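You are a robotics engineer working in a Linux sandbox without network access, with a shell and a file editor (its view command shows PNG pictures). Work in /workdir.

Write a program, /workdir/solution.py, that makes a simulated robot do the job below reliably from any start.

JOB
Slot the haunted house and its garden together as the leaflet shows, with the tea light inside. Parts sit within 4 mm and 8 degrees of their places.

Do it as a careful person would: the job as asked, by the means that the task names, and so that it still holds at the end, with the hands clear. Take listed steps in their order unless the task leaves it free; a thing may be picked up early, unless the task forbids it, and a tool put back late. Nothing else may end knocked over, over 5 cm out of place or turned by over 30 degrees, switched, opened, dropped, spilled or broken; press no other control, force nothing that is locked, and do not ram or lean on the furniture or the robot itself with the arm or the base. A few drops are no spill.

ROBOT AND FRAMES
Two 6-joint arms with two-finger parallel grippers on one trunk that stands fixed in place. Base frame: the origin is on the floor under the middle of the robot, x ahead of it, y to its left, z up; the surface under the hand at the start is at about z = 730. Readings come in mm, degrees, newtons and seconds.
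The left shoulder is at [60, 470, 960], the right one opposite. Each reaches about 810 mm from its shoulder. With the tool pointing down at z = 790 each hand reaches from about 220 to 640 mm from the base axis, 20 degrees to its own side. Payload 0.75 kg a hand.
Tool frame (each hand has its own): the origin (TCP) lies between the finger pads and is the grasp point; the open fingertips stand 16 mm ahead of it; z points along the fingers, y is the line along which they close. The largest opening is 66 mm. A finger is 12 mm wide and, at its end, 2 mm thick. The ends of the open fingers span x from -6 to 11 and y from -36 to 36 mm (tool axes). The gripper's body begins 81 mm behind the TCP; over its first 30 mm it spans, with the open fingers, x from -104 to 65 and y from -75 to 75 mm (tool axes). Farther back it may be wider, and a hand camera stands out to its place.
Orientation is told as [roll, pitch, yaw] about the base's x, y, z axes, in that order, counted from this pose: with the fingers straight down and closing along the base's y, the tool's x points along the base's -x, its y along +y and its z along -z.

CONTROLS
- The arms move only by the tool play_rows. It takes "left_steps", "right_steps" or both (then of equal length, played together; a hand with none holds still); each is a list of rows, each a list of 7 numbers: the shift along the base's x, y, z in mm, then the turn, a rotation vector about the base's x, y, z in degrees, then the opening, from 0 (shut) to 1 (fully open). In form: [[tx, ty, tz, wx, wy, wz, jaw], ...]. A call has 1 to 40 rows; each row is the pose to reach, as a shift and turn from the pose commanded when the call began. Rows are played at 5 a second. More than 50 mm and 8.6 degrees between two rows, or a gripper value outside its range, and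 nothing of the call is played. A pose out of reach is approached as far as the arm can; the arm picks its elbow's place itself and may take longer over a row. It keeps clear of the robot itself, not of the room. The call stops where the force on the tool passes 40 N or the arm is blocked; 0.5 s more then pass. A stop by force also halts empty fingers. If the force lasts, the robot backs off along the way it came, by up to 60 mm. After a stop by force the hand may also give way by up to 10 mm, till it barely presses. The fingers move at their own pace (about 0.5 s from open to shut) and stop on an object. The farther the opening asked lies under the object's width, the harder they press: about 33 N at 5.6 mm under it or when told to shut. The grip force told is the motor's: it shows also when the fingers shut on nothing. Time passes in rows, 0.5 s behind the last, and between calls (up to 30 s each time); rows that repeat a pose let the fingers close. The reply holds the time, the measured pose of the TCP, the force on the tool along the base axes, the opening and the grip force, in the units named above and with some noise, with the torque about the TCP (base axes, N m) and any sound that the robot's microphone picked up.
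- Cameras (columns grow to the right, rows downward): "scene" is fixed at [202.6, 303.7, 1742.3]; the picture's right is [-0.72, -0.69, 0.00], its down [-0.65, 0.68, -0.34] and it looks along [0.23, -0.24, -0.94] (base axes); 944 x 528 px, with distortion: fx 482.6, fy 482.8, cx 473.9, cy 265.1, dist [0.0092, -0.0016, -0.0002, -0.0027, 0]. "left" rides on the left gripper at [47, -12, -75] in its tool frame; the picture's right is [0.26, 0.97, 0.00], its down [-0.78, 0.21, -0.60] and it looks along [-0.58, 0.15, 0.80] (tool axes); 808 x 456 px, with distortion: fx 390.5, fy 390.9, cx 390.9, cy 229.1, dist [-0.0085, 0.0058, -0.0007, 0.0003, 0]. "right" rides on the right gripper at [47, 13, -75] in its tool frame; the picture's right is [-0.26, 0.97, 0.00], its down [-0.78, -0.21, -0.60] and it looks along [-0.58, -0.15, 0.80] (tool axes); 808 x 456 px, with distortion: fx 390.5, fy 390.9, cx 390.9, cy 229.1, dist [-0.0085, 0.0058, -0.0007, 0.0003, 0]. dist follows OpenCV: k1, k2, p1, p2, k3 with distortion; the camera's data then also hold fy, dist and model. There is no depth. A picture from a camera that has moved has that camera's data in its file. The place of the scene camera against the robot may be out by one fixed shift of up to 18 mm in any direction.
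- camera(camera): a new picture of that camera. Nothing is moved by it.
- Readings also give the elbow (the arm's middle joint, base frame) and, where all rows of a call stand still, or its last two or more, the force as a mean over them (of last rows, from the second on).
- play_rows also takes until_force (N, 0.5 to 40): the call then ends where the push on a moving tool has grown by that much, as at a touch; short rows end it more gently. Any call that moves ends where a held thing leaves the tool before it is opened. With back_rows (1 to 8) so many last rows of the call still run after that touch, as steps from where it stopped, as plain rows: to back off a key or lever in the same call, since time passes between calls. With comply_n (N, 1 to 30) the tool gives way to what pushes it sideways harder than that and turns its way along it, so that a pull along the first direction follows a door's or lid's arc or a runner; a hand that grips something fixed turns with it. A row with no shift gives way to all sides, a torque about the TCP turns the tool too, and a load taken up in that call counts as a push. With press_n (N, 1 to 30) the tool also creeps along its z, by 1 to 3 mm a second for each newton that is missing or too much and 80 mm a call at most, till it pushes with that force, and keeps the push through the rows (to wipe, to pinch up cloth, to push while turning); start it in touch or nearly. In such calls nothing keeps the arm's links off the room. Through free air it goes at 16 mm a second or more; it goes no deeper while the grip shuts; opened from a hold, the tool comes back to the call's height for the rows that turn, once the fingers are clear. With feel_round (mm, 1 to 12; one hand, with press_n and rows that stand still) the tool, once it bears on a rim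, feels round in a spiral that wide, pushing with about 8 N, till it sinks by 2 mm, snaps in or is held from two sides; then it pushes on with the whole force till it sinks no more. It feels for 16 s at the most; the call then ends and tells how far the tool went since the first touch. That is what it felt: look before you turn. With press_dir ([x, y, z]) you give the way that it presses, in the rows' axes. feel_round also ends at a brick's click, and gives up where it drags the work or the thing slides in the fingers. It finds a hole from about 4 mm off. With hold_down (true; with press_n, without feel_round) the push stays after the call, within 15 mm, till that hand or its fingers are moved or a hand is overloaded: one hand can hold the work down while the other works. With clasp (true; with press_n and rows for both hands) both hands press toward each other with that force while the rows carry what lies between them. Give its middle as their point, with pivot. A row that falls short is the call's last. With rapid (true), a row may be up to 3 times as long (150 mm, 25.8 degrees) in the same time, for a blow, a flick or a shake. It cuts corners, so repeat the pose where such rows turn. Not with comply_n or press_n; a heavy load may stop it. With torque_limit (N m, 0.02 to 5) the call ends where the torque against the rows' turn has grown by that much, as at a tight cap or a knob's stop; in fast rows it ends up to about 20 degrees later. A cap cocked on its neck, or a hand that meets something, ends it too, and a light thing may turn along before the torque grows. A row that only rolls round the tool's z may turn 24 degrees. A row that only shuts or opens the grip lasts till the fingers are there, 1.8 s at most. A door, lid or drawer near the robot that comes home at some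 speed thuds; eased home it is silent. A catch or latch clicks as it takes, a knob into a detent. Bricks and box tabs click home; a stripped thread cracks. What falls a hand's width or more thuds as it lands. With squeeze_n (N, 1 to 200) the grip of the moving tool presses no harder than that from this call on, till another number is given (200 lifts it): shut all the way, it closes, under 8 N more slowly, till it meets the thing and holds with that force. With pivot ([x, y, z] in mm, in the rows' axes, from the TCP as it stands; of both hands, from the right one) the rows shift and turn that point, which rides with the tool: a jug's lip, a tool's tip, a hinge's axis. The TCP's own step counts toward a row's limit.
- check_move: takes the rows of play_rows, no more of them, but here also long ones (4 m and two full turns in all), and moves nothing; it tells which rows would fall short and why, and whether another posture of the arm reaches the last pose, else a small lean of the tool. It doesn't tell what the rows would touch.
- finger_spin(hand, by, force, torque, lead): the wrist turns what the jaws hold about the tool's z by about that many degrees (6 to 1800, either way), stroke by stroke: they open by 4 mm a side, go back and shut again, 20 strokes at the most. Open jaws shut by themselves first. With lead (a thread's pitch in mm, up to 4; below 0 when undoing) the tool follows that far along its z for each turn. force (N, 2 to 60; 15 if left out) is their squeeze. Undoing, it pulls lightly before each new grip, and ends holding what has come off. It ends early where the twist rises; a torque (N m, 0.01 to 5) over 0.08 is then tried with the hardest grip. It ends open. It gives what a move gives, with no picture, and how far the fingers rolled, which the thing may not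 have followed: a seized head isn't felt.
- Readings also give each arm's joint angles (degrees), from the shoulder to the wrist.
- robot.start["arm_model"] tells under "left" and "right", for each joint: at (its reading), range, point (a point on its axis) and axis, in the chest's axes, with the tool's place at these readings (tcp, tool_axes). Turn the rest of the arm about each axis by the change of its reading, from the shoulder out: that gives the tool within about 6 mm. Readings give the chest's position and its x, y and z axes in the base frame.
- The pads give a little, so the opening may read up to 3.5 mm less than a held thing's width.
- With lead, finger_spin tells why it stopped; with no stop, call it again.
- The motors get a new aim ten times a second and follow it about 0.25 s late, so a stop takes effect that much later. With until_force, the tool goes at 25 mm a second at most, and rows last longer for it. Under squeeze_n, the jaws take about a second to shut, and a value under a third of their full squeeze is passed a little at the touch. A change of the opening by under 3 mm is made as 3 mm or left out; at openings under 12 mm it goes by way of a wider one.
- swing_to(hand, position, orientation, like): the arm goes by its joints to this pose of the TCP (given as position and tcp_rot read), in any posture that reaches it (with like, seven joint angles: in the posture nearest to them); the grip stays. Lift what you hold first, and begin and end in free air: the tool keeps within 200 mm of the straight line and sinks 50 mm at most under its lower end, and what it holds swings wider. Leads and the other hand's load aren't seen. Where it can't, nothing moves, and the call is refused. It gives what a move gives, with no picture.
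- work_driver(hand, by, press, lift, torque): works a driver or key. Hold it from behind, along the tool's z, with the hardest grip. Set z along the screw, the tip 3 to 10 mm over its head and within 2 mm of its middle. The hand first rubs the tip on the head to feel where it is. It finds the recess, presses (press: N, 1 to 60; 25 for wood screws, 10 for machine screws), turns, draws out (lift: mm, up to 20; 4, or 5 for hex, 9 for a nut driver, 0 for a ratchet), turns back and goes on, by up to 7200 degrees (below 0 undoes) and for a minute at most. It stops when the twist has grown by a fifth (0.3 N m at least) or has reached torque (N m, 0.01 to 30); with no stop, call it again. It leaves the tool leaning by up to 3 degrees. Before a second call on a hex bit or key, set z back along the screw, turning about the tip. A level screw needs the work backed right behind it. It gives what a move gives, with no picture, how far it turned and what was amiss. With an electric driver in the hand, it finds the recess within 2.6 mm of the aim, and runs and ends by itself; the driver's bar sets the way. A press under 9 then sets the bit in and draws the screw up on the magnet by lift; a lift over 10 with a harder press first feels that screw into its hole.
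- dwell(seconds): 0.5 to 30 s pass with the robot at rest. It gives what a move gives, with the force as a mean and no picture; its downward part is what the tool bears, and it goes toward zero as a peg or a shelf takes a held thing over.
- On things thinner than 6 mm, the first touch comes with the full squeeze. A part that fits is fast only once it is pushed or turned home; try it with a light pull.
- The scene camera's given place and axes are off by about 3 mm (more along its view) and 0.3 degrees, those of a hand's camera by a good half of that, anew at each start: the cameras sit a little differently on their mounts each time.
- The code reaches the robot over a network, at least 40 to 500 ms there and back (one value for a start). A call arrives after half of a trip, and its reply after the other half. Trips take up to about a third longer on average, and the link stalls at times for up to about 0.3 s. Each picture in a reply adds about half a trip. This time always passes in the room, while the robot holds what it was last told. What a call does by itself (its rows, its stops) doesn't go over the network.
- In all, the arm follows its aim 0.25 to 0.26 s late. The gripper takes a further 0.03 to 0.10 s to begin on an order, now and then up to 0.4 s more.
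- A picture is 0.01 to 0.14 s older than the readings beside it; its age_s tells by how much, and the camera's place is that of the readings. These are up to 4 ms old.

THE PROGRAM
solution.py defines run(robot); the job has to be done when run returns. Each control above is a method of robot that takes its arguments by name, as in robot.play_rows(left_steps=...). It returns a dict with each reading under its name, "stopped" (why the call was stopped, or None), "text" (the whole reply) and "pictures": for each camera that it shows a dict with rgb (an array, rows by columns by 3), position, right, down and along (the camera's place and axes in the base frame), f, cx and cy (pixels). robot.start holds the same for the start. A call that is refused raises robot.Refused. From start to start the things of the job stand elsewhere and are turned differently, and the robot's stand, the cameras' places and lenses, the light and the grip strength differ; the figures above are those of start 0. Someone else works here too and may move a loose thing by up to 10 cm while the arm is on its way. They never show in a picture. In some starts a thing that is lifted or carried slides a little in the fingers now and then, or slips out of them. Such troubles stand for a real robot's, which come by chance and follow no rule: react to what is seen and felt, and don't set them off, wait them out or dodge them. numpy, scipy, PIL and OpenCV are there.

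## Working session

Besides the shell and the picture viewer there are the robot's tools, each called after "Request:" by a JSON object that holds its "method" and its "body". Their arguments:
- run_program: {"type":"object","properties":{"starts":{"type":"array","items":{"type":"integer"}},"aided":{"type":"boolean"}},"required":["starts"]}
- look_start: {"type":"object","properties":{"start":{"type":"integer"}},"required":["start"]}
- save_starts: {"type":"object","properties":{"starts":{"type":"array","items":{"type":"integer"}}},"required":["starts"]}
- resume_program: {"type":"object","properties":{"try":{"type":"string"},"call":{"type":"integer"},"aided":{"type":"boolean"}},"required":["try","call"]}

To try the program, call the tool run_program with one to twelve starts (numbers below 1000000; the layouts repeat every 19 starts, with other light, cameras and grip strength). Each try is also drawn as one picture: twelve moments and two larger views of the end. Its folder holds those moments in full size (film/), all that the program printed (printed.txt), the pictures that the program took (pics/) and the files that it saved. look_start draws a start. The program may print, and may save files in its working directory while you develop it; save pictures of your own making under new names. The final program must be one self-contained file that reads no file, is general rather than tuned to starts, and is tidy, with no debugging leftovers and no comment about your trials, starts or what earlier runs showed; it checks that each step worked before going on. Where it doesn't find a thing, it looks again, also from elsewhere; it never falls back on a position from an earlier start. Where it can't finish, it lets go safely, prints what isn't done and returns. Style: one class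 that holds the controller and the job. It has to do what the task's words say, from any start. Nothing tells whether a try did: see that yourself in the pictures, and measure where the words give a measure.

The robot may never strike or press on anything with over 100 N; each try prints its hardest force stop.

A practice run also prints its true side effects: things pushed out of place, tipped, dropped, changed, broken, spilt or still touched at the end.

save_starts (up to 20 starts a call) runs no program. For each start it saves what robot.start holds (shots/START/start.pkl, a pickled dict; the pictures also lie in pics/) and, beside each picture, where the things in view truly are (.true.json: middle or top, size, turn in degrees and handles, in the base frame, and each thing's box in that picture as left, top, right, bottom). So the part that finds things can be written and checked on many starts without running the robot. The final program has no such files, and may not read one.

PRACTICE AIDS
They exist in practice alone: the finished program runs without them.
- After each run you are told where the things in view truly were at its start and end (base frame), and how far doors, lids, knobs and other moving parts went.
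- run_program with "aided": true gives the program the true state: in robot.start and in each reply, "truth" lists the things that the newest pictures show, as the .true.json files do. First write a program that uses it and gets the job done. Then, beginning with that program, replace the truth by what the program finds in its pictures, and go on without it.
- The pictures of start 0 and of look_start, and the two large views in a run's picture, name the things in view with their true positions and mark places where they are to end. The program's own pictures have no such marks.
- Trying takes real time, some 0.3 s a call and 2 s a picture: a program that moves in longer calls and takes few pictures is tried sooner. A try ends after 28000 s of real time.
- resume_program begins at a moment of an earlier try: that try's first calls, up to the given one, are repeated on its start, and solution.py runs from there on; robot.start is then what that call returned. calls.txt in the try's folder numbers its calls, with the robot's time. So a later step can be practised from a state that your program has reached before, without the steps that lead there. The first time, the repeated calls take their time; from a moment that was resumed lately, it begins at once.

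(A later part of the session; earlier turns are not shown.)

```bash
cd /workdir && cat src/f_job.py
```

```text
# ------------------------------------------------------------------- the job

TABLE_HEIGHT, MAT = 730.0, 9.0
BACKED_OFF, PADS = shift(-36 * Z), shift((2.5, 0, 8))
NUDGE, DETOUR = 42.0, 6.0
# How far a frame may be out before a fit: along its three axes, then about them.
BOARD_PLAY = np.array([4, 4, 3, 0.7, 0.7, 2])
LOOSE_PLAY = np.array([6, 6, 6, 1.5, 1.5, 6])
SLOTTED_PLAY = np.array([1.5, 1.5, 1, 2, 0.7, 1])
GRIP_PLAY = np.array([4, 1, 4, 0.7, 5, 0.7])
GIVEN_PLAY = np.array([2, 2, 2, 0.5, 0.5, 0.5])
OWN_VIEW_PLAY = np.array([0.5, 0.5, 0.5, 0.15, 0.15, 0.15])
OTHER_VIEW_PLAY = np.array([3, 3, 3, 0.7, 0.7, 0.7])
# Joint offsets, joint flex per N m, and the camera's seat on its mount.
CALIBRATION_PLAY = np.array([0.7, 1.2, 1.2, 1.5, 1.5, 3, 0.01, 0.15, 0.3, 0.7, 0.7, 0.01,
                             1.2, 1.2, 1.2, 0.15, 0.15, 0.15])


class HouseBuilder:
    """The controller of both arms, and the job. A step that goes wrong raises RuntimeError."""

    def __init__(self, robot):
        self.robot, self.random, self.kinds = robot, np.random.default_rng(0), kinds()
        self.arms = [self.make_arm(side) for side in MIRROR]
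        self.arms[0].other, self.arms[1].other = self.arms[::-1]
        self.note(robot.start)
        self.things, self.set_parts = [], {}
        self.base, self.floor = self.new_part("base", BOARD_PLAY), floor_at(TABLE_HEIGHT + 150)

    def make_arm(self, side):
        picture, hand = self.robot.start["pictures"][side], frame(side + " hand")
        mount = inverse(read_pose(self.robot.start, side)) @ picture_pose(picture)
        blank = make_view(picture, mount, 1, [])
        return Record(hand=hand, side=side, grip=frame("grip", hand, PADS), held=None, command=None,
                      opening=FULL_OPENING, read_mount=mount, mount=mount, gain=np.ones(3),
                      lens=blank.lens, size=blank.size, calibration=np.zeros(18),
                      lag=np.zeros((2, 6)))

    # ---- moving

    def locate(self, arm, read):
        arm.read = joints_for(arm.side, read)
        arm.joints = arm.read + joint_errors(arm.side, arm.calibration, arm.read)
        arm.hand.local = tool_pose(arm.side, arm.joints)

    def note(self, reply):
        for arm in self.arms:
            self.locate(arm, read_pose(reply, arm.side))
            arm.width = reply[arm.side + "_grip_width"]

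    def lag_of(self, arm, joints, ways):
        return joint_lag(arm.side, joints, ways) + arm.lag[0] + ways * arm.lag[1]

    def take_command(self, arm):
        """Commands the pose that the arm rests in, so that rows have a known origin."""
        arm.command = tool_pose(arm.side, arm.read - self.lag_of(arm, arm.read, 0))
        angles = Rotation.from_matrix((arm.command @ TOOL_DOWN)[:3, :3]).as_euler("xyz", degrees=True)
        try:
            self.note(self.robot.swing_to(hand=arm.side, position=arm.command[:3, 3].tolist(),
                                          orientation=angles.tolist()))
        except self.robot.Refused:
            pass

    def send(self, arm, poses):
        """Plays commanded poses as rows, in as many calls as they need."""
        queue = []
        for start, end in zip([arm.command, *poses], poses):
            size = step_of(inverse(start) @ end)
            count = 1 + int(max(length(size[:3]) / 45, length(size[3:]) / 7))
            queue += list(between(start, end, np.arange(1, count + 1) / count))
        while queue:
            batch = np.array(queue[:40])
            spins = step_of(batch @ inverse(arm.command))[:, 3:]
            count = np.argmax(np.r_[length(spins) > 120, True])
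            rows = np.c_[batch[:, :3, 3] - arm.command[:3, 3], spins,
                         np.full(len(batch), arm.opening / FULL_OPENING)][:count]
            reply = self.robot.play_rows(**{arm.side + "_steps": rows.round(4).tolist()})
            self.note(reply)
            arm.command, queue = batch[count - 1], queue[count:]
            short = [key for key in reply if "out of reach" in key]
            if reply["stopped"] or short:
                self.take_command(arm)
                raise RuntimeError(f"the {arm.side} arm stopped: {reply['stopped'] or reply[short[0]]}")

    def follow(self, arm, path, touching=False):
        """Moves along true joint angles, one set a row, leading each joint by its lag."""
        if np.isnan(path).any():
            raise RuntimeError(f"the {arm.side} arm doesn't reach that far")
        path, ways = np.vstack([arm.joints, path]), [np.zeros(6)]
        for change in np.diff(path, axis=0):
            ways.append(np.clip(ways[-1] + change / 0.04, -1, 1))
        ways[0] = 0.8 * ways[min(2, len(ways) - 1)]
        read = path - joint_errors(arm.side, arm.calibration, path)
        read = path - joint_errors(arm.side, arm.calibration, read)
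        self.send(arm, tool_pose(arm.side, read - self.lag_of(arm, read, np.array(ways))))
        if not touching:
            miss = np.clip(arm.joints - path[-1], -0.5, 0.5) * (np.abs(ways[-1]) > 0.99)
            arm.lag += 0.2 * np.array([miss, miss * ways[-1]])

    def trace(self, arm, poses, touching=False):
        self.follow(arm, joints_for(arm.side, np.asarray(poses)), touching)

    def glide(self, arm, pose, pitch=4.0, touching=False):
        """Moves the hand straight to a pose, so many mm a row."""
        size = step_of(inverse(world(arm.hand)) @ pose)
        count = 1 + int(max(length(size[:3]), 2 * length(size[3:])) / pitch)
        shares = np.r_[np.arange(0.5, count), count] / count
        self.trace(arm, between(world(arm.hand), pose, shares), touching)

    def settle(self, arm, pose, tolerance, pitch=4.0):
        """Glides to a pose, and corrects till the readings agree with it."""
        for _ in range(4):
            self.glide(arm, pose, pitch)
            miss = step_of(inverse(pose) @ world(arm.hand))
            if length(miss[:3]) < tolerance and length(miss[3:]) < 0.7 * tolerance:
                return

    def set_opening(self, arm, opening):
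        if opening != arm.opening:
            arm.opening = opening
            self.send(arm, [arm.command])

    # ---- finding a way

    def bodies(self, arm, joints=None):
        joints = arm.joints if joints is None else joints
        return [frame("gripper", None, tool_pose(arm.side, joints), shape=gripper(round(arm.width))),
                frame("forearm", None, joint_frames(arm.side, joints)[2], shape=FOREARM_BULK)]

    def obstacles(self, but):
        return [self.floor, STAND] + [thing for thing in self.things if thing is not but]

    def in_hand(self, arm):
        return inverse(world(arm.hand)) @ world(arm.held)

    def clearance(self, arm, joints, obstacles, enough=ROOMY):
        hands = tool_pose(arm.side, joints)
        movers = [(gripper(round(arm.width)), hands),
                  (FOREARM_BULK, joint_frames(arm.side, joints)[2])]
        if arm.held:
            movers.append((arm.held.shape, hands @ self.in_hand(arm)))
        return np.min([gaps_between(model, poses, obstacles, enough) for model, poses in movers], axis=0)

    def rows_through(self, arm, corners):
        """Joint angles along straight lines between postures, eased at both ends."""
        fine = np.vstack([np.linspace(a, b, 25) for a, b in zip(corners, corners[1:])])
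        hands = tool_pose(arm.side, fine)
        sizes = step_of(inverse(hands[:-1]) @ hands[1:])
        efforts = np.max([length(sizes[:, :3]) / 32, length(sizes[:, 3:]) / 6.5,
                          np.abs(np.diff(fine, axis=0)).max(1) / 8], axis=0)
        done = np.r_[0, np.cumsum(efforts + 1e-6)]
        paces = np.r_[0.2, 0.5, np.ones(int(done[-1])), 0.6, 0.3, 0.1]
        marks = np.cumsum(paces) / paces.sum() * done[-1]
        return np.stack([np.interp(marks, done, angles) for angles in fine.T], axis=1)

    def find_path(self, arm, goal):
        """A free way to a posture: straight, or over poses above its two ends."""
        obstacles = self.obstacles(arm.held) + self.bodies(arm.other)
        ends = np.array([arm.joints, goal])
        hands, gaps = tool_pose(arm.side, ends), self.clearance(arm, ends, obstacles, 25)
        inward = unit((shoulder(arm.side) - hands[:, :3, 3]) * (1, 1, 0))
        best, best_slack = None, -8 if gaps[1] > 0 else 0
        for attempt in range(50 if gaps[1] > 0 else 0):
            rises = self.random.uniform(0, 220, (2, 1)) if attempt > 4 else 40 * attempt
            offsets = rises * (Z + inward * self.random.uniform(0, 0.2 + attempt / 25, (2, 1)))
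            vias = joints_for(arm.side, shift(offsets + self.random.normal(0, attempt, (2, 3))) @ hands)
            vias = vias[joint_room(vias) > -4]
            path = self.rows_through(arm, [arm.joints, *vias, goal])
            poses = tool_pose(arm.side, path)
            away = length(poses[:, None, :3, 3] - hands[:, :3, 3])
            wanted = np.minimum(25, (gaps + 0.3 * away).min(1))
            found = self.clearance(arm, path, obstacles, 25)
            slack = (found - wanted).min()
            if slack > -2:
                return path
            if slack > best_slack and found.min() > min(4, gaps.min() - 1):
                best, best_slack = path, slack
        return best

    def travel(self, arm, goal):
        """Goes to a posture by a free way; an idle other arm steps aside where it must."""
        if joint_room(goal) < -4:
            raise RuntimeError(f"the {arm.side} arm doesn't reach that far")
        idle = not arm.other.held
        crowded = idle and self.clearance(arm, goal[None], self.bodies(arm.other))[0] < 45
        path = None if crowded else self.find_path(arm, goal)
        if path is None and idle:
            self.park(arm.other)
            path = self.find_path(arm, goal)
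        if path is None:
            raise RuntimeError(f"the {arm.side} arm finds no free way")
        self.follow(arm, path)

    def park(self, arm):
        pose = shift((330, -340 * MIRROR[arm.side], 1040)) @ TOOL_DOWN
        path = self.find_path(arm, joints_for(arm.side, pose))
        if path is not None:
            self.follow(arm, path)

    # ---- looking

    def look(self, arm):
        picture = self.robot.camera(camera=arm.side)["pictures"][arm.side]
        self.locate(arm, picture_pose(picture) @ inverse(arm.read_mount))
        view = make_view(picture, world(arm.hand) @ arm.mount, arm.gain,
                         self.bodies(arm) + self.bodies(arm.other))
        view.side = arm.side
        return view

    def viewpoints(self, arm, focus, near, far, count=30):
        """Free postures with the camera on a point, the handiest first."""
        tries, spread = 4000, self.random.uniform
        outward = heading(focus - shoulder(arm.side))
        hands = (turn(Z, outward + spread(-80, 80, tries)) @ turn(Y, -spread(-20, 88, tries))
                 @ TOOL_DOWN @ turn(Z, spread(-180, 180, tries)))
        sights = (hands @ arm.mount)[:, :3, :3] @ unit((0, -0.15, 1))
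        hands[:, :3, 3] = focus - sights * spread(near, far, (tries, 1)) - hands[:, :3, :3] @ arm.mount[:3, 3]
        joints = joints_for(arm.side, hands)
        costs = strain(joints) + np.abs(joints - arm.joints).max(1) / 60 + spread(0, 2, tries)
        joints = joints[np.argsort(costs)[:min(8 * count, np.isfinite(costs).sum())]]
        joints = joints[self.clearance(arm, joints, self.obstacles(arm.held), 26) > 25]
        if arm.other.held:
            joints = joints[self.clearance(arm, joints, self.bodies(arm.other)) > 45]
        if not len(joints):
            raise RuntimeError(f"the {arm.side} camera gets no view")
        return joints[:count]

    def holder_of(self, thing):
        return next((arm for arm in self.arms if arm.held is thing), None)

    def freedom(self, thing):
        return (thing.parent, GRIP_PLAY) if self.holder_of(thing) else (thing, thing.play)

    def aim_at(self, arm, thing, anchors=(), near=130, far=260, then=None):
        """Takes the camera to where it will place a thing best, by itself or against anchors."""
        def doubt(joints):
            view = self.foresee(arm, joints)
            free = [(thing, (3, 3, 3, 1, 3, 1))] + [(view, OTHER_VIEW_PLAY)] * bool(anchors)
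            detour = np.abs(joints - arm.joints).max() + (0 if then is None else np.abs(joints - then).max())
            return foreseen_doubt(view, [thing, *anchors], self.things, free) + detour / 1200

        self.set_opening(arm, FULL_OPENING)
        focus = carry(world(thing), thing.shape.middle * (0.4 if anchors else 1))
        self.travel(arm, min(self.viewpoints(arm, focus, near, far), key=doubt))

    def measure(self, views, needed, around=(), search=16, free=None):
        """Fits things, with all on the same boards, to views; the first view sets the frame.
        Unless the pictures agree with the fit, all stays as it was."""
        roots = [root_of(thing) for thing in (*needed, *around)]
        targets = sorted((thing for thing in self.things if any(rides_on(thing, root) for root in roots)),
                         key=lambda thing: id(root_of(thing)))
        free = (free or [self.freedom(thing) for thing in targets]) + [
            (view, OWN_VIEW_PLAY if view.side == views[0].side else OTHER_VIEW_PLAY) for view in views[1:]]
        before = [node.local for node, _ in free]
        result = fit(views, targets, self.things, free, search)
        good = all(count >= 20 and share > 0.45
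                   for count, share in (agreement(result, thing) for thing in (*needed, None)))
        for (node, _), local in zip(free, before):
            if not good or not any(rides_on(thing, node) for thing in (*needed, *around)):
                node.local = local
        return result if good else None

    def recognise(self, thing, views, tiles, attitudes, key=None):
        """Puts a thing at its likeliest place in the views, and tells how well it fits there."""
        others, best = [other for other in self.things if not rides_on(other, thing)], (0, thing.local)
        found = sorted((sighting for view in views
                        for sighting in sightings(view, thing, others, tiles, attitudes, key)[:3]),
                       key=lambda sighting: -sighting[0])
        for _, thing.local in found[:3]:
            result = fit(views, [thing], others + [thing], [(thing, thing.play)], 0, (7, 5, 3, 2))
            best = max(best, (rating_of(result, thing), thing.local), key=lambda rated: rated[0])
        rating, thing.local = best
        return rating

    def yaws(self, thing, span, around=0.0):
        """Turns about the upright, close enough together for the thing to be recognised."""
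        reach = length(thing.shape.cloud[:, :2]).max()
        count = int(np.radians(span) * reach / (1.7 * max(3, thing.shape.radius / 25))) + 1
        return turn(Z, around + ((np.arange(count) + 0.5) / count - 0.5) * span)

    def bench_tiles(self, z):
        return grid(np.arange(220, 780, TILE), np.arange(-810, 811, TILE), [z])

    def foresee(self, arm, joints):
        """The view that a posture would give, without its picture."""
        camera = tool_pose(arm.side, joints) @ arm.mount
        return frame("view", None, camera, lens=arm.lens, size=arm.size, screens=screens_for(
            camera, self.bodies(arm, joints) + self.bodies(arm.other)))

    def shown_in(self, view, spots):
        """Whether a view shows spots on the bench whole, with the room above them."""
        eye = world(view)[:3, 3]
        around = (spots + np.array([(30, 0, 0), (-30, 0, 0), (0, 30, 0), (0, -30, 0), (0, 0, 70)])[:, None])
        around = around.reshape(-1, 3)
        clear = in_frame(view, pixels(view, around)) & ~hidden_by_robot(view, around)
        aslant = length((spots - eye)[:, :2]) > 70
        return clear.reshape(5, -1).all(0) & aslant & (length(spots - eye) < 460)

    def survey_views(self, centre, reach=np.inf):
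        """Pictures that cover the bench, from a centre outward."""
        unseen = grid(np.arange(270, 700, 42), np.arange(-660, 661, 44), [centre[2]])
        unseen = unseen[length(unseen - centre) < reach]
        while len(unseen):
            remoteness = length((unseen - centre) * (1, 0.7, 1))
            spot, worth = unseen[remoteness.argmin()], np.exp((remoteness.min() - remoteness) / 150)
            arm, seen = self.arms[int(spot[1] < 0)], length(unseen - spot) < 1
            try:
                self.set_opening(arm, FULL_OPENING)
                self.travel(arm, max(self.viewpoints(arm, spot, 290, 390, 40), key=lambda joints:
                                     worth @ self.shown_in(self.foresee(arm, joints), unseen)))
                view = self.look(arm)
                seen |= self.shown_in(view, unseen)
                yield view
            except RuntimeError:
                seen = length(unseen - spot) < 60
            unseen = unseen[~seen]

    # ---- finding the base, and calibrating the arms on it

    def find_base(self):
        top = TABLE_HEIGHT + MAT + SLAB
        for view in self.survey_views(np.array([470, 0, top])):
            self.base.play = 3 * BOARD_PLAY
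            if self.recognise(self.base, [view], self.bench_tiles(top), self.yaws(self.base, 360), self.base.kind.key) > 0.55:
                self.things.append(self.base)
                return
        raise RuntimeError("the base is nowhere to be seen")

    def sight_base(self, arm):
        """The base's pose in the camera, with its weights; None where it isn't seen well."""
        view, pose = self.look(arm), self.base.local
        attitudes = self.yaws(self.base, 16, heading(pose[:2, 0]))
        result = (self.recognise(self.base, [view], [pose[:3, 3]], attitudes) > 0.5
                  and self.measure([view], [self.base], search=0))
        seen, self.base.local = inverse(world(view)) @ self.base.local, pose
        if not result:
            return None
        lawn = carry(world(view) @ seen, grid(np.arange(-135, 140, 15), (-60, -15, 15, 90), [0]))
        lawn = pixels(view, lawn[~hidden_by_robot(view, lawn)])
        colour = np.median(sample(view.rgb, lawn[in_frame(view, lawn)][None])[0], axis=0)
        doubt = inverse(result.information) + np.diag((0.3, 0.3, 0.3, 0.08, 0.08, 0.08)) ** 2
        return Record(arm=arm, read=arm.read, seen=seen, gain=arm.gain * colour / GREEN,
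                      weights=np.linalg.cholesky(inverse(doubt)).T)

    def solve_calibration(self, sights):
        def base_at(values):
            return shift(values[36:39]) @ turn(Z, values[39])

        def misses(values):
            found = [values[:36] / np.tile(CALIBRATION_PLAY, 2),
                     [(values[38] - TABLE_HEIGHT - MAT - SLAB) / 3]]
            for arm, calibration in zip(self.arms, values[:36].reshape(2, 18)):
                own = [sight for sight in sights if sight.arm is arm]
                if own:
                    read, seen, weights = (np.array([getattr(sight, key) for sight in own])
                                           for key in ("read", "seen", "weights"))
                    cameras = (tool_pose(arm.side, read + joint_errors(arm.side, calibration, read))
                               @ arm.read_mount @ moved(calibration[12:]))
                    found.append((weights @ step_of(inverse(cameras @ seen) @ base_at(values))[..., None]).ravel())
            return np.concatenate(found)

        start = np.r_[self.arms[0].calibration, self.arms[1].calibration,
                      self.base.local[:3, 3], heading(self.base.local[:2, 0])]
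        values = least_squares(misses, start, loss="soft_l1", f_scale=2).x
        self.base.local = base_at(values)
        for arm, arm.calibration in zip(self.arms, values[:36].reshape(2, 18)):
            arm.mount = arm.read_mount @ moved(arm.calibration[12:])
            self.locate(arm, tool_pose(arm.side, arm.read))

    def calibrate(self):
        """Each camera looks at the base from postures as unlike as can be."""
        sights = []
        for arm in self.arms:
            tried, own = [], []
            while len(own) < 7:
                if len(tried) == 14:
                    raise RuntimeError(f"the {arm.side} camera doesn't see the base well")
                focus = carry(self.base.local, np.r_[self.random.uniform(-40, 40, 2), 0])
                choices = self.viewpoints(arm, focus, 200, 330, 80)
                choices = choices[(tool_pose(arm.side, choices) @ arm.mount)[:, 2, 2] < -0.6]
                novelty = np.min([length((choices - joints) * (2, 2, 2, 1, 1, 0.7))
                                  for joints in tried or [arm.joints]], axis=0)
                tried.append(choices[novelty.argmax() if tried else novelty.argmin()])
                self.travel(arm, tried[-1])
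                sight = self.sight_base(arm)
                if sight:
                    own.append(sight)
                    arm.gain = np.median([sight.gain for sight in own], axis=0)
                    self.solve_calibration(sights + own)
            sights += own
            self.park(arm)
        self.base.play = BOARD_PLAY
        self.mat, self.base.home = self.base.local[2, 3] - SLAB, self.base.local

    # ---- finding the parts

    def missing(self):
        names = [task.name for task in LEAFLET] + ["rack", "rack", "leaflet"]
        for thing in self.things:
            if thing.name in names:
                names.remove(thing.name)
        return names

    def new_part(self, name, play):
        return frame(name, shape=self.kinds[name].shape, kind=self.kinds[name], play=play)

    def find_cards(self, rack, views):
        """Takes the best fitting cards in a rack one by one, as the front ones hide others."""
        tiles = carry(rack.local, grid((-38, 38), (-76, 0, 76), [0]))
        while True:
            rated = []
            for name in dict.fromkeys(self.missing()):
                if name in self.kinds and self.kinds[name].shape.sheet is not None:
                    part = self.new_part(name, SLOTTED_PLAY * (2, 2, 1, 1, 1, 1))
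                    sunk = -10 - min(0, part.shape.cloud[:, 2].min() * 10 / TAB)
                    attitude = shift(sunk * Z) @ turn(Z, heading(rack.local[:2, 0]) + 90)
                    rated.append((self.recognise(part, views, tiles, [attitude]), part))
            count = len(self.things)
            for rating, part in sorted(rated, key=lambda pair: -pair[0]):
                spot = part.local[:3, 3]
                if rating > 0.55 and all(length((spot - world(other)[:3, 3])[:2]) > 35
                                         for other in self.things if other.parent is rack):
                    attach(part, rack)
                    part.play = SLOTTED_PLAY
                    self.things.append(part)
            if len(self.things) == count:
                return

    def read_rack(self, rack):
        """Looks at the faces of a rack's cards from two sides."""
        arm, views = self.arms[int(rack.local[1, 3] < 0)], []
        front = rack.local[:3, 0] * -np.sign(rack.local[0, 0])
        for sideways in (-0.3, 0.3):
            wanted = -(front + Z + sideways * rack.local[:3, 1])
            focus = carry(rack.local, 25 * Z)
            choices = self.viewpoints(arm, focus, 240, 320, 80)
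            cameras = tool_pose(arm.side, choices) @ arm.mount
            askew = angle_between(cameras[:, :3, 2], wanted) + 40 * (1 - np.abs(cameras[:, :3, 0] @ rack.local[:3, 1]))
            self.travel(arm, choices[askew.argmin()])
            views.append(self.look(arm))
        attitudes = self.yaws(rack, 10, heading(rack.local[:2, 0]))
        if self.recognise(rack, views, [rack.local[:3, 3]], attitudes) > 0.4:
            self.find_cards(rack, views)
        if not any(thing.parent is rack for thing in self.things):
            self.things.remove(rack)
        return views

    def resting_attitudes(self, part):
        """The ways in which a solid part may rest, each with the colour that gives it away."""
        low = part.shape.cloud[:, 2].min()
        upright = self.yaws(part, 360 / len(part.kind.turns)) @ shift(-low * Z)
        lying = turn(Z, np.arange(0, 360, 6)) @ shift((-57, 0, 18)) @ turn(Y, 90)
        windows = key_colour(YELLOW, 66, 36, 0.015)
        return [(upright, part.kind.key)] + [(lying, windows)] * (part.name == "tower")

    def find_loose(self, name, view):
        """Seeks a thing that stands by itself in a view."""
        tiles = self.bench_tiles(self.mat - MAT / 2)
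        if name == "leaflet":
            thing = frame(name, shape=leaflet(), play=3 * BOARD_PLAY)
            tiles, searches = tiles[tiles[:, 0] > self.base.local[0, 3] + 100], [(self.yaws(thing, 16), None)]
        elif name == "rack":
            thing = frame(name, shape=slab(82.5, 120.5, WOOD, GRAIN), play=BOARD_PLAY)
            tiles, searches = self.bench_tiles(self.mat + SLAB), [(self.yaws(thing, 180), key_colour(WOOD, 0, 60, 0.4))]
        else:
            thing = self.new_part(name, LOOSE_PLAY)
            searches = self.resting_attitudes(thing)
        for attitudes, key in searches:
            if self.recognise(thing, [view], tiles, attitudes, key) > 0.5 and self.stands_free(thing):
                thing.home = thing.local
                self.things.append(thing)
                return thing
        return None

    def stands_free(self, thing):
        """Whether a thing lies clear of the boards, rather than in one of them."""
        boards = [other for other in self.things if other.name in ("base", "rack")]
        low = carry(thing.local, thing.shape.cloud)
        low = low[low[:, 2] < low[:, 2].min() + 2] * (1, 1, 0) + (self.mat + SLAB / 2) * Z
        return all((distance_to(board.shape, carry(inverse(board.local), low)) < -4).mean() < 0.3
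                   for board in boards)

    def survey(self):
        """Looks over the bench till every thing is found, and a second time if need be."""
        for _ in range(2):
            for first in self.survey_views(self.base.local[:3, 3] - SLAB * Z):
                views = [first]
                for view in views:
                    for name in reversed(self.missing()):
                        if name not in self.kinds or self.kinds[name].shape.sheet is None:
                            thing = self.find_loose(name, view)
                            if thing and name == "rack":
                                views += self.read_rack(thing)
                if all(name in self.kinds and self.kinds[name].shape.sheet is not None for name in self.missing()):
                    break
            for rack in [thing for thing in self.things if thing.name == "rack"] * 2:
                if self.missing():
                    self.read_rack(rack)
            if not self.missing():
                self.floor = floor_at(self.mat)
                return
        raise RuntimeError("nowhere to be seen: " + ", ".join(self.missing()))
```

```bash
cd /workdir && cat src/g_job.py src/h_job.py
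```

```text
    # ---- choosing grasps

    def holds(self, part, pose, grasps, task=None):
        """For each arm: what grasps cost for lifting a part from a pose, or for setting it there
        in a task, and how the part is best turned for each. Infinite where the arm can't."""
        gives = give_of(part, bool(task))
        twists = (part.kind.turns[:, None] @ gives).reshape(-1, 4, 4)
        rise, opening = (task.depth + HOVER, part.kind.snug) if task else (LIFT, part.kind.opening)
        ground = min(self.mat, carry(pose, part.shape.cloud)[:, 2].min())
        obstacles = [floor_at(ground)] + self.obstacles(part)[1:]
        costs = np.full((2, len(twists), len(grasps)), np.inf)
        for k, twist in enumerate(twists):
            hands = pose @ twist @ grasps
            for arm, own in zip(self.arms, costs):
                own[k] = awkwardness(arm.side, hands, rise) + 2 * bool(k % len(gives))
            near = costs[:, k].min(0) < costs[:, :k].min(1, initial=np.inf).max(0)
            costs[:, k, near] += crowding(hands[near], max(rise, LIFT), opening, obstacles)
            costs[:, k, ~near] = np.inf
        return {arm.side: Record(costs=own.min(0), twists=twists[own.argmin(0)])
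                for arm, own in zip(self.arms, costs)}

    def meeting_place(self, giver, part, held_by, taken_by):
        """The giver's posture for passing a part over in free air; None where there is none."""
        taker, tries = giver.other, 5000
        poses = shift(self.random.uniform((280, -110, 950), (460, 110, 1090), (tries, 3)))
        poses[:, :3, :3] = Rotation.random(tries, self.random).as_matrix()
        postures = [joints_for(arm.side, poses @ grasp @ back)
                    for back in (np.eye(4), BACKED_OFF)
                    for arm, grasp in ((giver, held_by), (taker, taken_by))]
        costs = sum(strain(joints) + np.abs(joints[:, 3:]).sum(1) / 300 for joints in postures)
        for k in np.argsort(costs)[:min(12, np.isfinite(costs).sum())]:
            giving, taking = self.bodies(giver, postures[0][k]), self.bodies(taker, postures[1][k])
            gaps = [gaps_between(body.shape, body.local[None], self.obstacles(part) + others)[0]
                    for body, others in zip(giving + taking, (taking[1:], taking, [], []))]
            if min(gaps) > 30:
                return postures[0][k]
        return None

    def plan_handover(self, giver, part, grasps, costs, onward):
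        """The cheapest pair of grasps that both hands can have on a part at once."""
        kind, best = part.kind, Record(cost=np.inf)
        usable = varied(kind.grasps, onward, 250)
        takes = (kind.turns[:, None] @ kind.grasps[usable]).reshape(-1, 4, 4)
        for k in varied(grasps, costs, 600):
            totals = costs[k] + np.tile(onward[usable], len(kind.turns)) + DETOUR
            totals += np.maximum(0, 130 - angle_between(takes[:, :3, 2], grasps[k, :3, 2])) / 30
            hopeful = np.flatnonzero((totals < best.cost - 0.3)
                                     & (length(takes[:, :3, 3] - grasps[k, :3, 3]) > 22))
            holder = [frame("gripper", None, grasps[k], shape=gripper(kind.opening))]
            gaps = gaps_between(gripper(kind.opening), takes[hopeful], holder, 14)
            totals = np.where(gaps > 4, totals[hopeful] + (14 - gaps) ** 2 / 25, np.inf)
            if totals.min(initial=np.inf) < best.cost - 0.3:
                take = takes[hopeful[totals.argmin()]]
                posture = self.meeting_place(giver, part, grasps[k], take)
                if posture is not None:
                    best = Record(cost=totals.min(), index=k, way="handover", take=take,
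                                  posture=posture)
        return best

    def free_spots(self, part):
        """Poses in which a solid part could stand: on the lawn, or on the mat between things."""
        foot, base = -part.shape.cloud[:, 2].min(), world(self.base)
        others = [thing for thing in self.obstacles(part)[1:] if thing is not self.base]
        lawn = grid(np.arange(-100, 101, 25), np.arange(-60, 61, 30), [foot])
        lawn = shift(carry(base, lawn[length(lawn[:, :2] - (-116, 50)) > 55]))
        homes = np.array([thing.home[:2, 3] for thing in self.things if thing.name != "leaflet"])
        pairs, shares = self.random.choice(homes, (2, 400)), self.random.uniform(0.2, 0.8, (400, 1))
        mat = shift(np.c_[shares * pairs[0] + (1 - shares) * pairs[1], np.full(400, self.mat + foot)])
        for spots, near in ((lawn, others), (mat, others + [self.base])):
            spots = spots @ turn(Z, self.random.uniform(0, 360, len(spots)))
            spots = spots[gaps_between(part.shape, spots, near) > 14]
            yield from sorted(spots, key=lambda spot: length(spot[:2, 3] - (300, 0)))[:8]

    def plan_stopover(self, arm, part, grasps, costs, onward):
        """The cheapest spot at which to put a solid part down, to take it anew."""
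        best = Record(cost=np.inf)
        for spot in self.free_spots(part):
            task = Record(name=part.name, on="base", place=inverse(world(self.base)) @ spot, depth=0)
            there = costs + self.holds(part, spot, grasps, task)[arm.side].costs + 1.5 * DETOUR
            if there.min() < best.cost:
                cost = there.min() + min((hold.costs + onward[side]).min() for side, hold
                                         in self.holds(part, spot, part.kind.grasps).items())
                if cost < best.cost:
                    best = Record(cost=cost, index=there.argmin(), way="stopover", task=task)
        return best

    def plan(self, part, task):
        """The cheapest way on for a part: straight to its place, by a handover or by a stopover."""
        kind, holder, goal = part.kind, self.holder_of(part), self.goal_of(task)
        onward = {side: kind.costs + hold.costs
                  for side, hold in self.holds(part, goal, kind.grasps, task).items()}
        if holder:
            grasps = inverse(self.in_hand(holder))[None]
            starts = [(holder, grasps, np.zeros(1),
                       self.holds(part, goal, grasps, task)[holder.side].costs)]
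        else:
            picks = self.holds(part, world(part), kind.grasps)
            starts = [(arm, picks[arm.side].twists @ kind.grasps, picks[arm.side].costs + kind.costs,
                       picks[arm.side].costs + onward[arm.side]) for arm in self.arms]
        best = min((Record(cost=straight.min(), index=straight.argmin(), way="straight", arm=arm)
                    for arm, _, _, straight in starts), key=lambda option: option.cost)
        for arm, grasps, costs, _ in starts:
            passed = np.minimum(onward[arm.other.side], kind.costs + onward[arm.side].min() + DETOUR)
            for method, aim, least in ((self.plan_handover, passed, passed.min() + DETOUR),
                                       (self.plan_stopover, onward, 2 * DETOUR)):
                if costs.min() + least < best.cost and not (aim is onward and is_card(part)):
                    option = method(arm, part, grasps, costs, aim)
                    if option.cost < best.cost:
                        best, option.arm = option, arm
        if not holder:
            best.twist, best.grasp = picks[best.arm.side].twists[best.index], kind.grasps[best.index]
        return best

    def support_for(self, task):
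        return next(thing for thing in self.things if thing.name == task.on)

    def goal_of(self, task):
        return world(self.support_for(task)) @ task.place

    # ---- choosing where the boards should lie

    def loose_parts(self):
        return [thing for thing in self.things
                if thing.parent is None and thing.name not in ("base", "rack", "leaflet")]

    def board_moves(self, board, turns):
        """The poses near a board's first one that it can slide to, each with its cost."""
        spots = [0 * Z] + [reach * turn(Z, yaw)[:3, 0] for reach in (NUDGE / 2, NUDGE)
                           for yaw in range(0, 360, 30)]
        poses = shift(np.array(spots))[:, None] @ board.home @ turn(Z, np.array(turns, float))
        others = [thing for thing in self.things
                  if thing.name in ("base", "rack", "leaflet") and thing is not board]
        least = min(3, gaps_between(board.shape, board.local[None], others)[0] - 1)
        for pose in poses.reshape(-1, 4, 4):
            way, size = between(board.local, pose, (0.3, 0.6, 1)), step_of(inverse(board.local) @ pose)
            if gaps_between(board.shape, way, others).min() > least:
                pushes = gaps_between(board.shape, way, self.loose_parts()).min() < 2
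                yield pose, DETOUR * (1 + pushes) + length(size[:3]) / 20 + abs(size[5]) / 8

    def demands_on_base(self):
        """For each step of the leaflet: the hand's poses over the base that it could be done
        with, their costs, and what fetching the part would add for each arm."""
        built = [frame("base", shape=self.base.shape)]
        for task in LEAFLET:
            part = self.new_part(task.name, LOOSE_PLAY)
            part.local = next(thing.local for thing in built if thing.name == task.on) @ task.place
            gives, kind = give_of(part, True), part.kind
            hands = part.local @ kind.turns[:, None, None] @ gives[:, None] @ kind.grasps
            costs = kind.costs + 2 * (np.arange(len(gives)) > 0)[:, None] + 0 * hands[..., 0, 0]
            hands, costs = hands[hands[..., 2, 2] < -0.3], costs[hands[..., 2, 2] < -0.3]
            costs += crowding(hands, task.depth + HOVER, kind.snug, built + [floor_at(-SLAB)])
            some = varied(hands, costs, 300)
            source = next(thing for thing in self.things if thing.name == task.name)
            picks = (world(source) @ kind.turns[:, None] @ kind.grasps[::5]).reshape(-1, 4, 4)
            picks = picks[picks[:, 2, 2] < -0.5]
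            fetch = np.minimum(DETOUR, [awkwardness(side, picks, LIFT).min() for side in MIRROR])
            yield hands[some], costs[some], task.depth + HOVER, fetch - fetch.min()
            built.append(part)

    def best_base_pose(self):
        """Where the base lets the arms reach all its slots best; None if that is where it lies."""
        demands = list(self.demands_on_base())

        def cost(move):
            pose, effort = move
            return effort + sum(
                min((costs + awkwardness(side, pose @ hands, rise)).min(initial=40) + extra
                    for side, extra in zip(MIRROR, fetch)) for hands, costs, rise, fetch in demands)

        pose, effort = min([(self.base.local, 0), *self.board_moves(self.base, range(-24, 25, 12))], key=cost)
        return pose if effort else None

    def best_rack_pose(self, rack, part, task, cost):
        """A pose for a rack that makes a part in it or behind it easier to fetch, or None."""
        def promise(move):
            rack.local, effort = move
            if part.parent is not rack:
                return effort - length(world(part)[:3, 3] - rack.local[:3, 3]) / 4
            picks = (world(part) @ part.kind.turns[:, None] @ part.kind.grasps[::5]).reshape(-1, 4, 4)
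            picks = picks[picks[:, 2, 2] < -0.6]
            return effort + 2 * min(awkwardness(side, picks, LIFT).min(initial=99) for side in MIRROR)

        pose, best = rack.local, None
        for rack.local, effort in sorted(list(self.board_moves(rack, (-15, 0, 15))), key=promise)[:3]:
            total = self.plan(part, task).cost + effort / 2
            if total < cost:
                best, cost = rack.local, total
        rack.local = pose
        return best

    # ---- keeping track of things

    def inspect(self, thing):
        """Looks at a thing closely, from another side if need be, and seeks it if it is gone."""
        arm = self.arms[int(world(thing)[1, 3] < 0)]
        for _ in range(2):
            self.aim_at(arm, thing, (), 1.2 * thing.shape.radius + 110, 1.2 * thing.shape.radius + 210)
            if self.measure([self.look(arm)], [thing]):
                return
        self.hunt(thing)

    def hunt(self, thing):
        raise RuntimeError(f"the {thing.name} is nowhere to be seen")

    def watch(self, arm, support):
        """Places a held part against its support, with both cameras."""
        for _ in range(3):
            if self.measure([self.look(arm), self.look(arm.other)], [arm.held, support]):
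                return
            self.aim_at(arm.other, arm.held, [support])
        raise RuntimeError(f"the {arm.held.name} isn't seen over the {support.name}")

    def offset_from(self, part, goal):
        """A part's shift and turn from a goal, in whichever of its like turns is nearest."""
        offsets = step_of(inverse(goal @ part.kind.turns) @ world(part))
        return offsets[length(offsets[:, 3:]).argmin()]

    def sits_in_place(self, part, task):
        offset = self.offset_from(part, self.goal_of(task))
        middle = carry(moved(offset), part.shape.middle) - part.shape.middle
        spin = offset[3:5] if part.name == "tea light" else offset[3:]
        return max(length(middle), length(offset[:3])) < 3.6 and offset[2] < 2 and length(spin) < 6

    # ---- taking hold, and letting go

    def way_out(self, arm, hand, obstacles):
        """A pose near a given one that has more room, and a free straight way from it."""
        ways = unit([Z, Z - hand[:3, 2] * 1.01, -hand[:3, 2]])
        poses = shift(ways[:, None] * np.arange(6, 43, 6)[:, None]) @ hand
        joints = joints_for(arm.side, poses)
        gaps = gaps_between(gripper(round(arm.width)), poses.reshape(-1, 4, 4), obstacles, 14)
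        gaps = np.where(joint_room(joints) > -4, gaps.reshape(3, -1), -99)
        worth = gaps + 3 * np.minimum(8, np.minimum.accumulate(gaps, axis=1)) - 0.1 * np.arange(7)
        return poses.reshape(-1, 4, 4)[worth.argmax()]

    def grip(self, arm, part, hold):
        """Closes the fingers on a part, with the hand at a pose in the part's frame."""
        giver = self.holder_of(part)
        self.set_opening(arm, part.kind.opening)
        obstacles = self.obstacles(None) + (self.bodies(giver) if giver else [])
        stand_off = inverse(world(part)) @ self.way_out(arm, world(part) @ hold, obstacles)
        self.travel(arm, joints_for(arm.side, world(part) @ stand_off))
        free = [(part, GIVEN_PLAY)] if giver else None
        if not self.measure([self.look(arm)], [], [part], 24, free) and not giver:
            raise RuntimeError(f"the {part.name} isn't where it was")
        self.trace(arm, between(world(part) @ stand_off, world(part) @ hold,
                                (0, 0, 0.1, 0.25, 0.4, 0.55, 0.7, 0.8, 0.9, 0.96, 1)))
        self.set_opening(arm, 0)
        if not max(0.8, part.kind.width - 6) < arm.width < part.kind.opening - 4:
            self.let_go(arm, part.kind.opening)
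            raise RuntimeError(f"the {arm.side} hand missed the {part.name}")

    def carry_off(self, arm, part, grasp):
        arm.held, arm.grip.local = part, PADS
        part.parent, part.local = arm.grip, inverse(grasp @ PADS)

    def let_go(self, arm, opening):
        """Eases off, opens the fingers and draws them clear."""
        self.glide(arm, world(arm.hand), touching=True)
        arm.held = None
        self.set_opening(arm, opening)
        obstacles = self.obstacles(None) + self.bodies(arm.other)
        self.glide(arm, self.way_out(arm, world(arm.hand), obstacles), 3)

    def take(self, arm, part, twist, grasp):
        """Grips a part and lifts it; a card is rocked as it rises, lest its rack come along."""
        board = part.parent
        self.grip(arm, part, twist @ grasp)
        self.carry_off(arm, part, grasp)
        hand, foot = world(arm.hand), world(part)[:3, 3]
        rises = np.r_[0, 0, 0, 0, np.linspace(0.5, 13, 14), 17, 22, 27, LIFT]
        rocks = np.sin(np.arange(len(rises)) * np.pi / 2) * (rises < 11) * 0.6 * is_card(part)
        self.trace(arm, shift(rises[:, None] * Z) @ about(foot, turn(Z, rocks)) @ hand, True)
        if board and not self.measure([self.look(arm)], [], [board]):
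            raise RuntimeError(f"the {board.name} doesn't lie as it did")

    def drag(self, board, goal):
        """Slides the base by its rim, or a rack by one of its cards."""
        handles = [board] if board is self.base else [t for t in self.things if t.parent is board]
        motion, options = goal @ inverse(board.local), []
        for handle in handles:
            kind = handle.kind
            for arm, hold in zip(self.arms, self.holds(handle, world(handle), kind.grasps).values()):
                hands = world(handle) @ hold.twists @ kind.grasps
                costs = (hold.costs + kind.costs + awkwardness(arm.side, motion @ hands, LIFT)
                         + (hands[:, 2, 3] - self.mat) / 20 + length(hands[:, :2, 3] - board.local[:2, 3]) / 50)
                best = costs.argmin()
                options.append((costs[best], arm, handle, hold.twists[best] @ kind.grasps[best]))
        cost, arm, handle, hold = min(options, key=lambda option: option[0])
        if not np.isfinite(cost):
            raise RuntimeError(f"no hand can slide the {board.name}")
        self.inspect(handle)
        self.grip(arm, handle, hold)
        aim = world(arm.hand)
        for _ in range(3):
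            start, rest = world(arm.hand), goal[:3, 3] - board.local[:3, 3]
            swing = (heading(goal[:2, 0]) - heading(board.local[:2, 0]) + 180) % 360 - 180
            if length(rest[:2]) < 5 and abs(swing) < 3:
                break
            aim = shift(rest * (1, 1, 0)) @ about(board.local[:3, 3], turn(Z, swing)) @ aim
            self.glide(arm, aim, 2.5, True)
            gone = world(arm.hand) @ inverse(start)
            gone = shift((world(arm.hand) - start)[:3, 3] * (1, 1, 0)) @ about(start[:3, 3], turn(Z, heading(gone[:2, 0])))
            board.local = gone @ board.local
            if not self.measure([self.look(arm)], [], [board], 24):
                break
        self.let_go(arm, handle.kind.opening)
        for thing in [board] + self.loose_parts():
            if gaps_between(board.shape, board.local[None], [thing])[0] < 3:
                self.inspect(thing)

    def hand_over(self, giver, posture, take):
        taker, part = giver.other, giver.held
        self.travel(giver, posture)
        self.aim_at(taker, part, then=joints_for(taker.side, world(part) @ take @ BACKED_OFF))
        if not self.measure([self.look(taker)], [part], search=24, free=[(part, LOOSE_PLAY)]):
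            raise RuntimeError(f"the {part.name} isn't seen in the {giver.side} hand")
        self.grip(taker, part, take)
        self.carry_off(taker, part, take)
        self.let_go(giver, part.kind.opening)

    # ---- setting a part

    def carry_through(self, arm, goal, poses):
        """Takes a held part through poses over a goal; tells how high above it the part ends."""
        self.trace(arm, goal @ poses @ inverse(self.in_hand(arm)), True)
        return (inverse(goal) @ world(arm.held))[2, 3]

    def nest(self, arm, goal, entry, attempt):
        """Works the held part's foot into its hole, by the handiest corner or by the next one."""
        part, obstacles = arm.held, self.obstacles(arm.held) + self.bodies(arm.other)

        def cost(corner):
            poses = goal @ nesting(part.kind.peg, corner, entry)[(6, 19), :]
            hands = poses @ inverse(self.in_hand(arm))
            gap = min(gaps_between(gripper(round(arm.width)), hands, obstacles, 10).min(),
                      7 + gaps_between(part.shape, poses[:1], obstacles, 10)[0])
            lever = abs(inverse(self.in_hand(arm))[0, 3] - corner[0] * part.kind.peg.toe[0])
            return strain(joints_for(arm.side, hands)).sum() + 12 / max(0.1, gap) + lever / 30

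        rated = sorted((cost(corner), corner) for corner in itertools.product((-1, 1), repeat=2))
        handy = [corner for price, corner in rated if price <= rated[0][0] + 6]
        poses = nesting(part.kind.peg, handy[attempt % len(handy)], entry)
        now = inverse(goal) @ world(part)
        return self.carry_through(arm, goal, np.vstack([between(now, poses[0], (0, 0.5)), poses]))

    def work_down(self, arm, goal, sway):
        """Lowers the held part in short stretches, swaying it, for as long as it sinks."""
        rise, beat = (inverse(goal) @ world(arm.held))[2, 3], np.arange(11) * np.pi / 2
        sways = sway * np.minimum(1, np.arange(11)[::-1] / 3)
        while True:
            rises = np.linspace(rise - 1, max(rise - 14, -2.5), 11)
            poses = (shift(np.c_[sways * np.sin(beat * 0.6), sways * np.sin(beat), rises])
                     @ turn(Z, 0.5 * sways * np.sin(beat * 0.75)))
            rise = self.carry_through(arm, goal, poses)
            if rises[-1] < -2 or rise > rises[-1] + 7:
                return

    def seat(self, arm, task):
        """Brings a held part over its place and works it home, while the other hand watches."""
        part, support, entry = arm.held, self.support_for(task), task.depth
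        hold = self.holds(part, self.goal_of(task), inverse(self.in_hand(arm))[None], task)[arm.side]
        seat = task.place @ hold.twists[0]
        hover = shift((entry + HOVER) * Z) @ world(support) @ seat
        self.travel(arm, joints_for(arm.side, hover @ inverse(self.in_hand(arm))))
        self.aim_at(arm.other, part, [support])
        self.watch(arm, support)
        for attempt in range(8):
            goal = world(support) @ seat
            offset = self.offset_from(part, goal)
            entered = offset[2] < entry - 2 and length(offset[:2]) < 2.5
            if not entered and part.kind.peg and entry:
                entered = self.nest(arm, goal, entry, attempt) < entry - 1.5
            elif not entered:
                heights = np.r_[offset[2], max(offset[2], entry + 8), entry + 6, entry + 4]
                self.carry_through(arm, goal, shift(heights[:, None] * Z))
                entered = True
            if entered:
                self.work_down(arm, goal, min(0.5 * attempt, 1.5))
            self.watch(arm, support)
            offset = self.offset_from(part, world(support) @ seat)
            if offset[2] < 1.2 and length(offset[:2]) < 2.5:
                return
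        raise RuntimeError(f"the {part.name} doesn't go home")

    def release(self, arm, support):
        part = arm.held
        attach(part, support)
        part.play = SLOTTED_PLAY if support else LOOSE_PLAY
        openings = (part.kind.opening, (part.kind.opening + part.kind.snug) // 2)
        roomy = [opening for opening in openings
                 if crowding(world(arm.hand)[None], LIFT, opening, self.obstacles(part))[0] < 1.5]
        self.let_go(arm, max(roomy + [part.kind.snug]))
        if not self.measure([self.look(arm.other)], [part]):
            self.inspect(part)

    def advance(self, part, task):
        """Does the next thing that brings a part nearer to its place."""
        if self.holder_of(part):
            plan = self.plan(part, task)
            if not np.isfinite(plan.cost):
                raise RuntimeError(f"no grasp takes the {part.name} to its place")
        else:
            self.inspect(part)
            plan = self.plan(part, task)
            rack = min((thing for thing in self.things if thing.name == "rack"),
                       key=lambda thing: length(world(thing)[:3, 3] - world(part)[:3, 3]))
            fetch = min(hold.costs.min() for hold in self.holds(part, world(part), part.kind.grasps).values())
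            if fetch > 4.5 and any(thing.parent is rack for thing in self.things):
                pose = self.best_rack_pose(rack, part, task, plan.cost)
                if pose is not None:
                    return self.drag(rack, pose)
            if not np.isfinite(plan.cost):
                raise RuntimeError(f"no grasp takes the {part.name} to its place")
            self.take(plan.arm, part, plan.twist, plan.grasp)
        if plan.way == "handover":
            self.hand_over(plan.arm, plan.posture, plan.take)
        else:
            self.seat(plan.arm, task if plan.way == "straight" else plan.task)
            self.release(plan.arm, self.support_for(task) if plan.way == "straight" else None)

    def set_part(self, task):
        done = self.set_parts.values()
        part = max((thing for thing in self.things
                    if thing.name == task.name and not any(thing is other for other in done)),
                   key=lambda thing: abs(world(thing)[1, 3]))
        for _ in range(6):
            self.advance(part, task)
            if not self.holder_of(part) and self.sits_in_place(part, task):
                self.set_parts[task.number] = part
                return
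        raise RuntimeError(f"the {part.name} isn't in its place")
```

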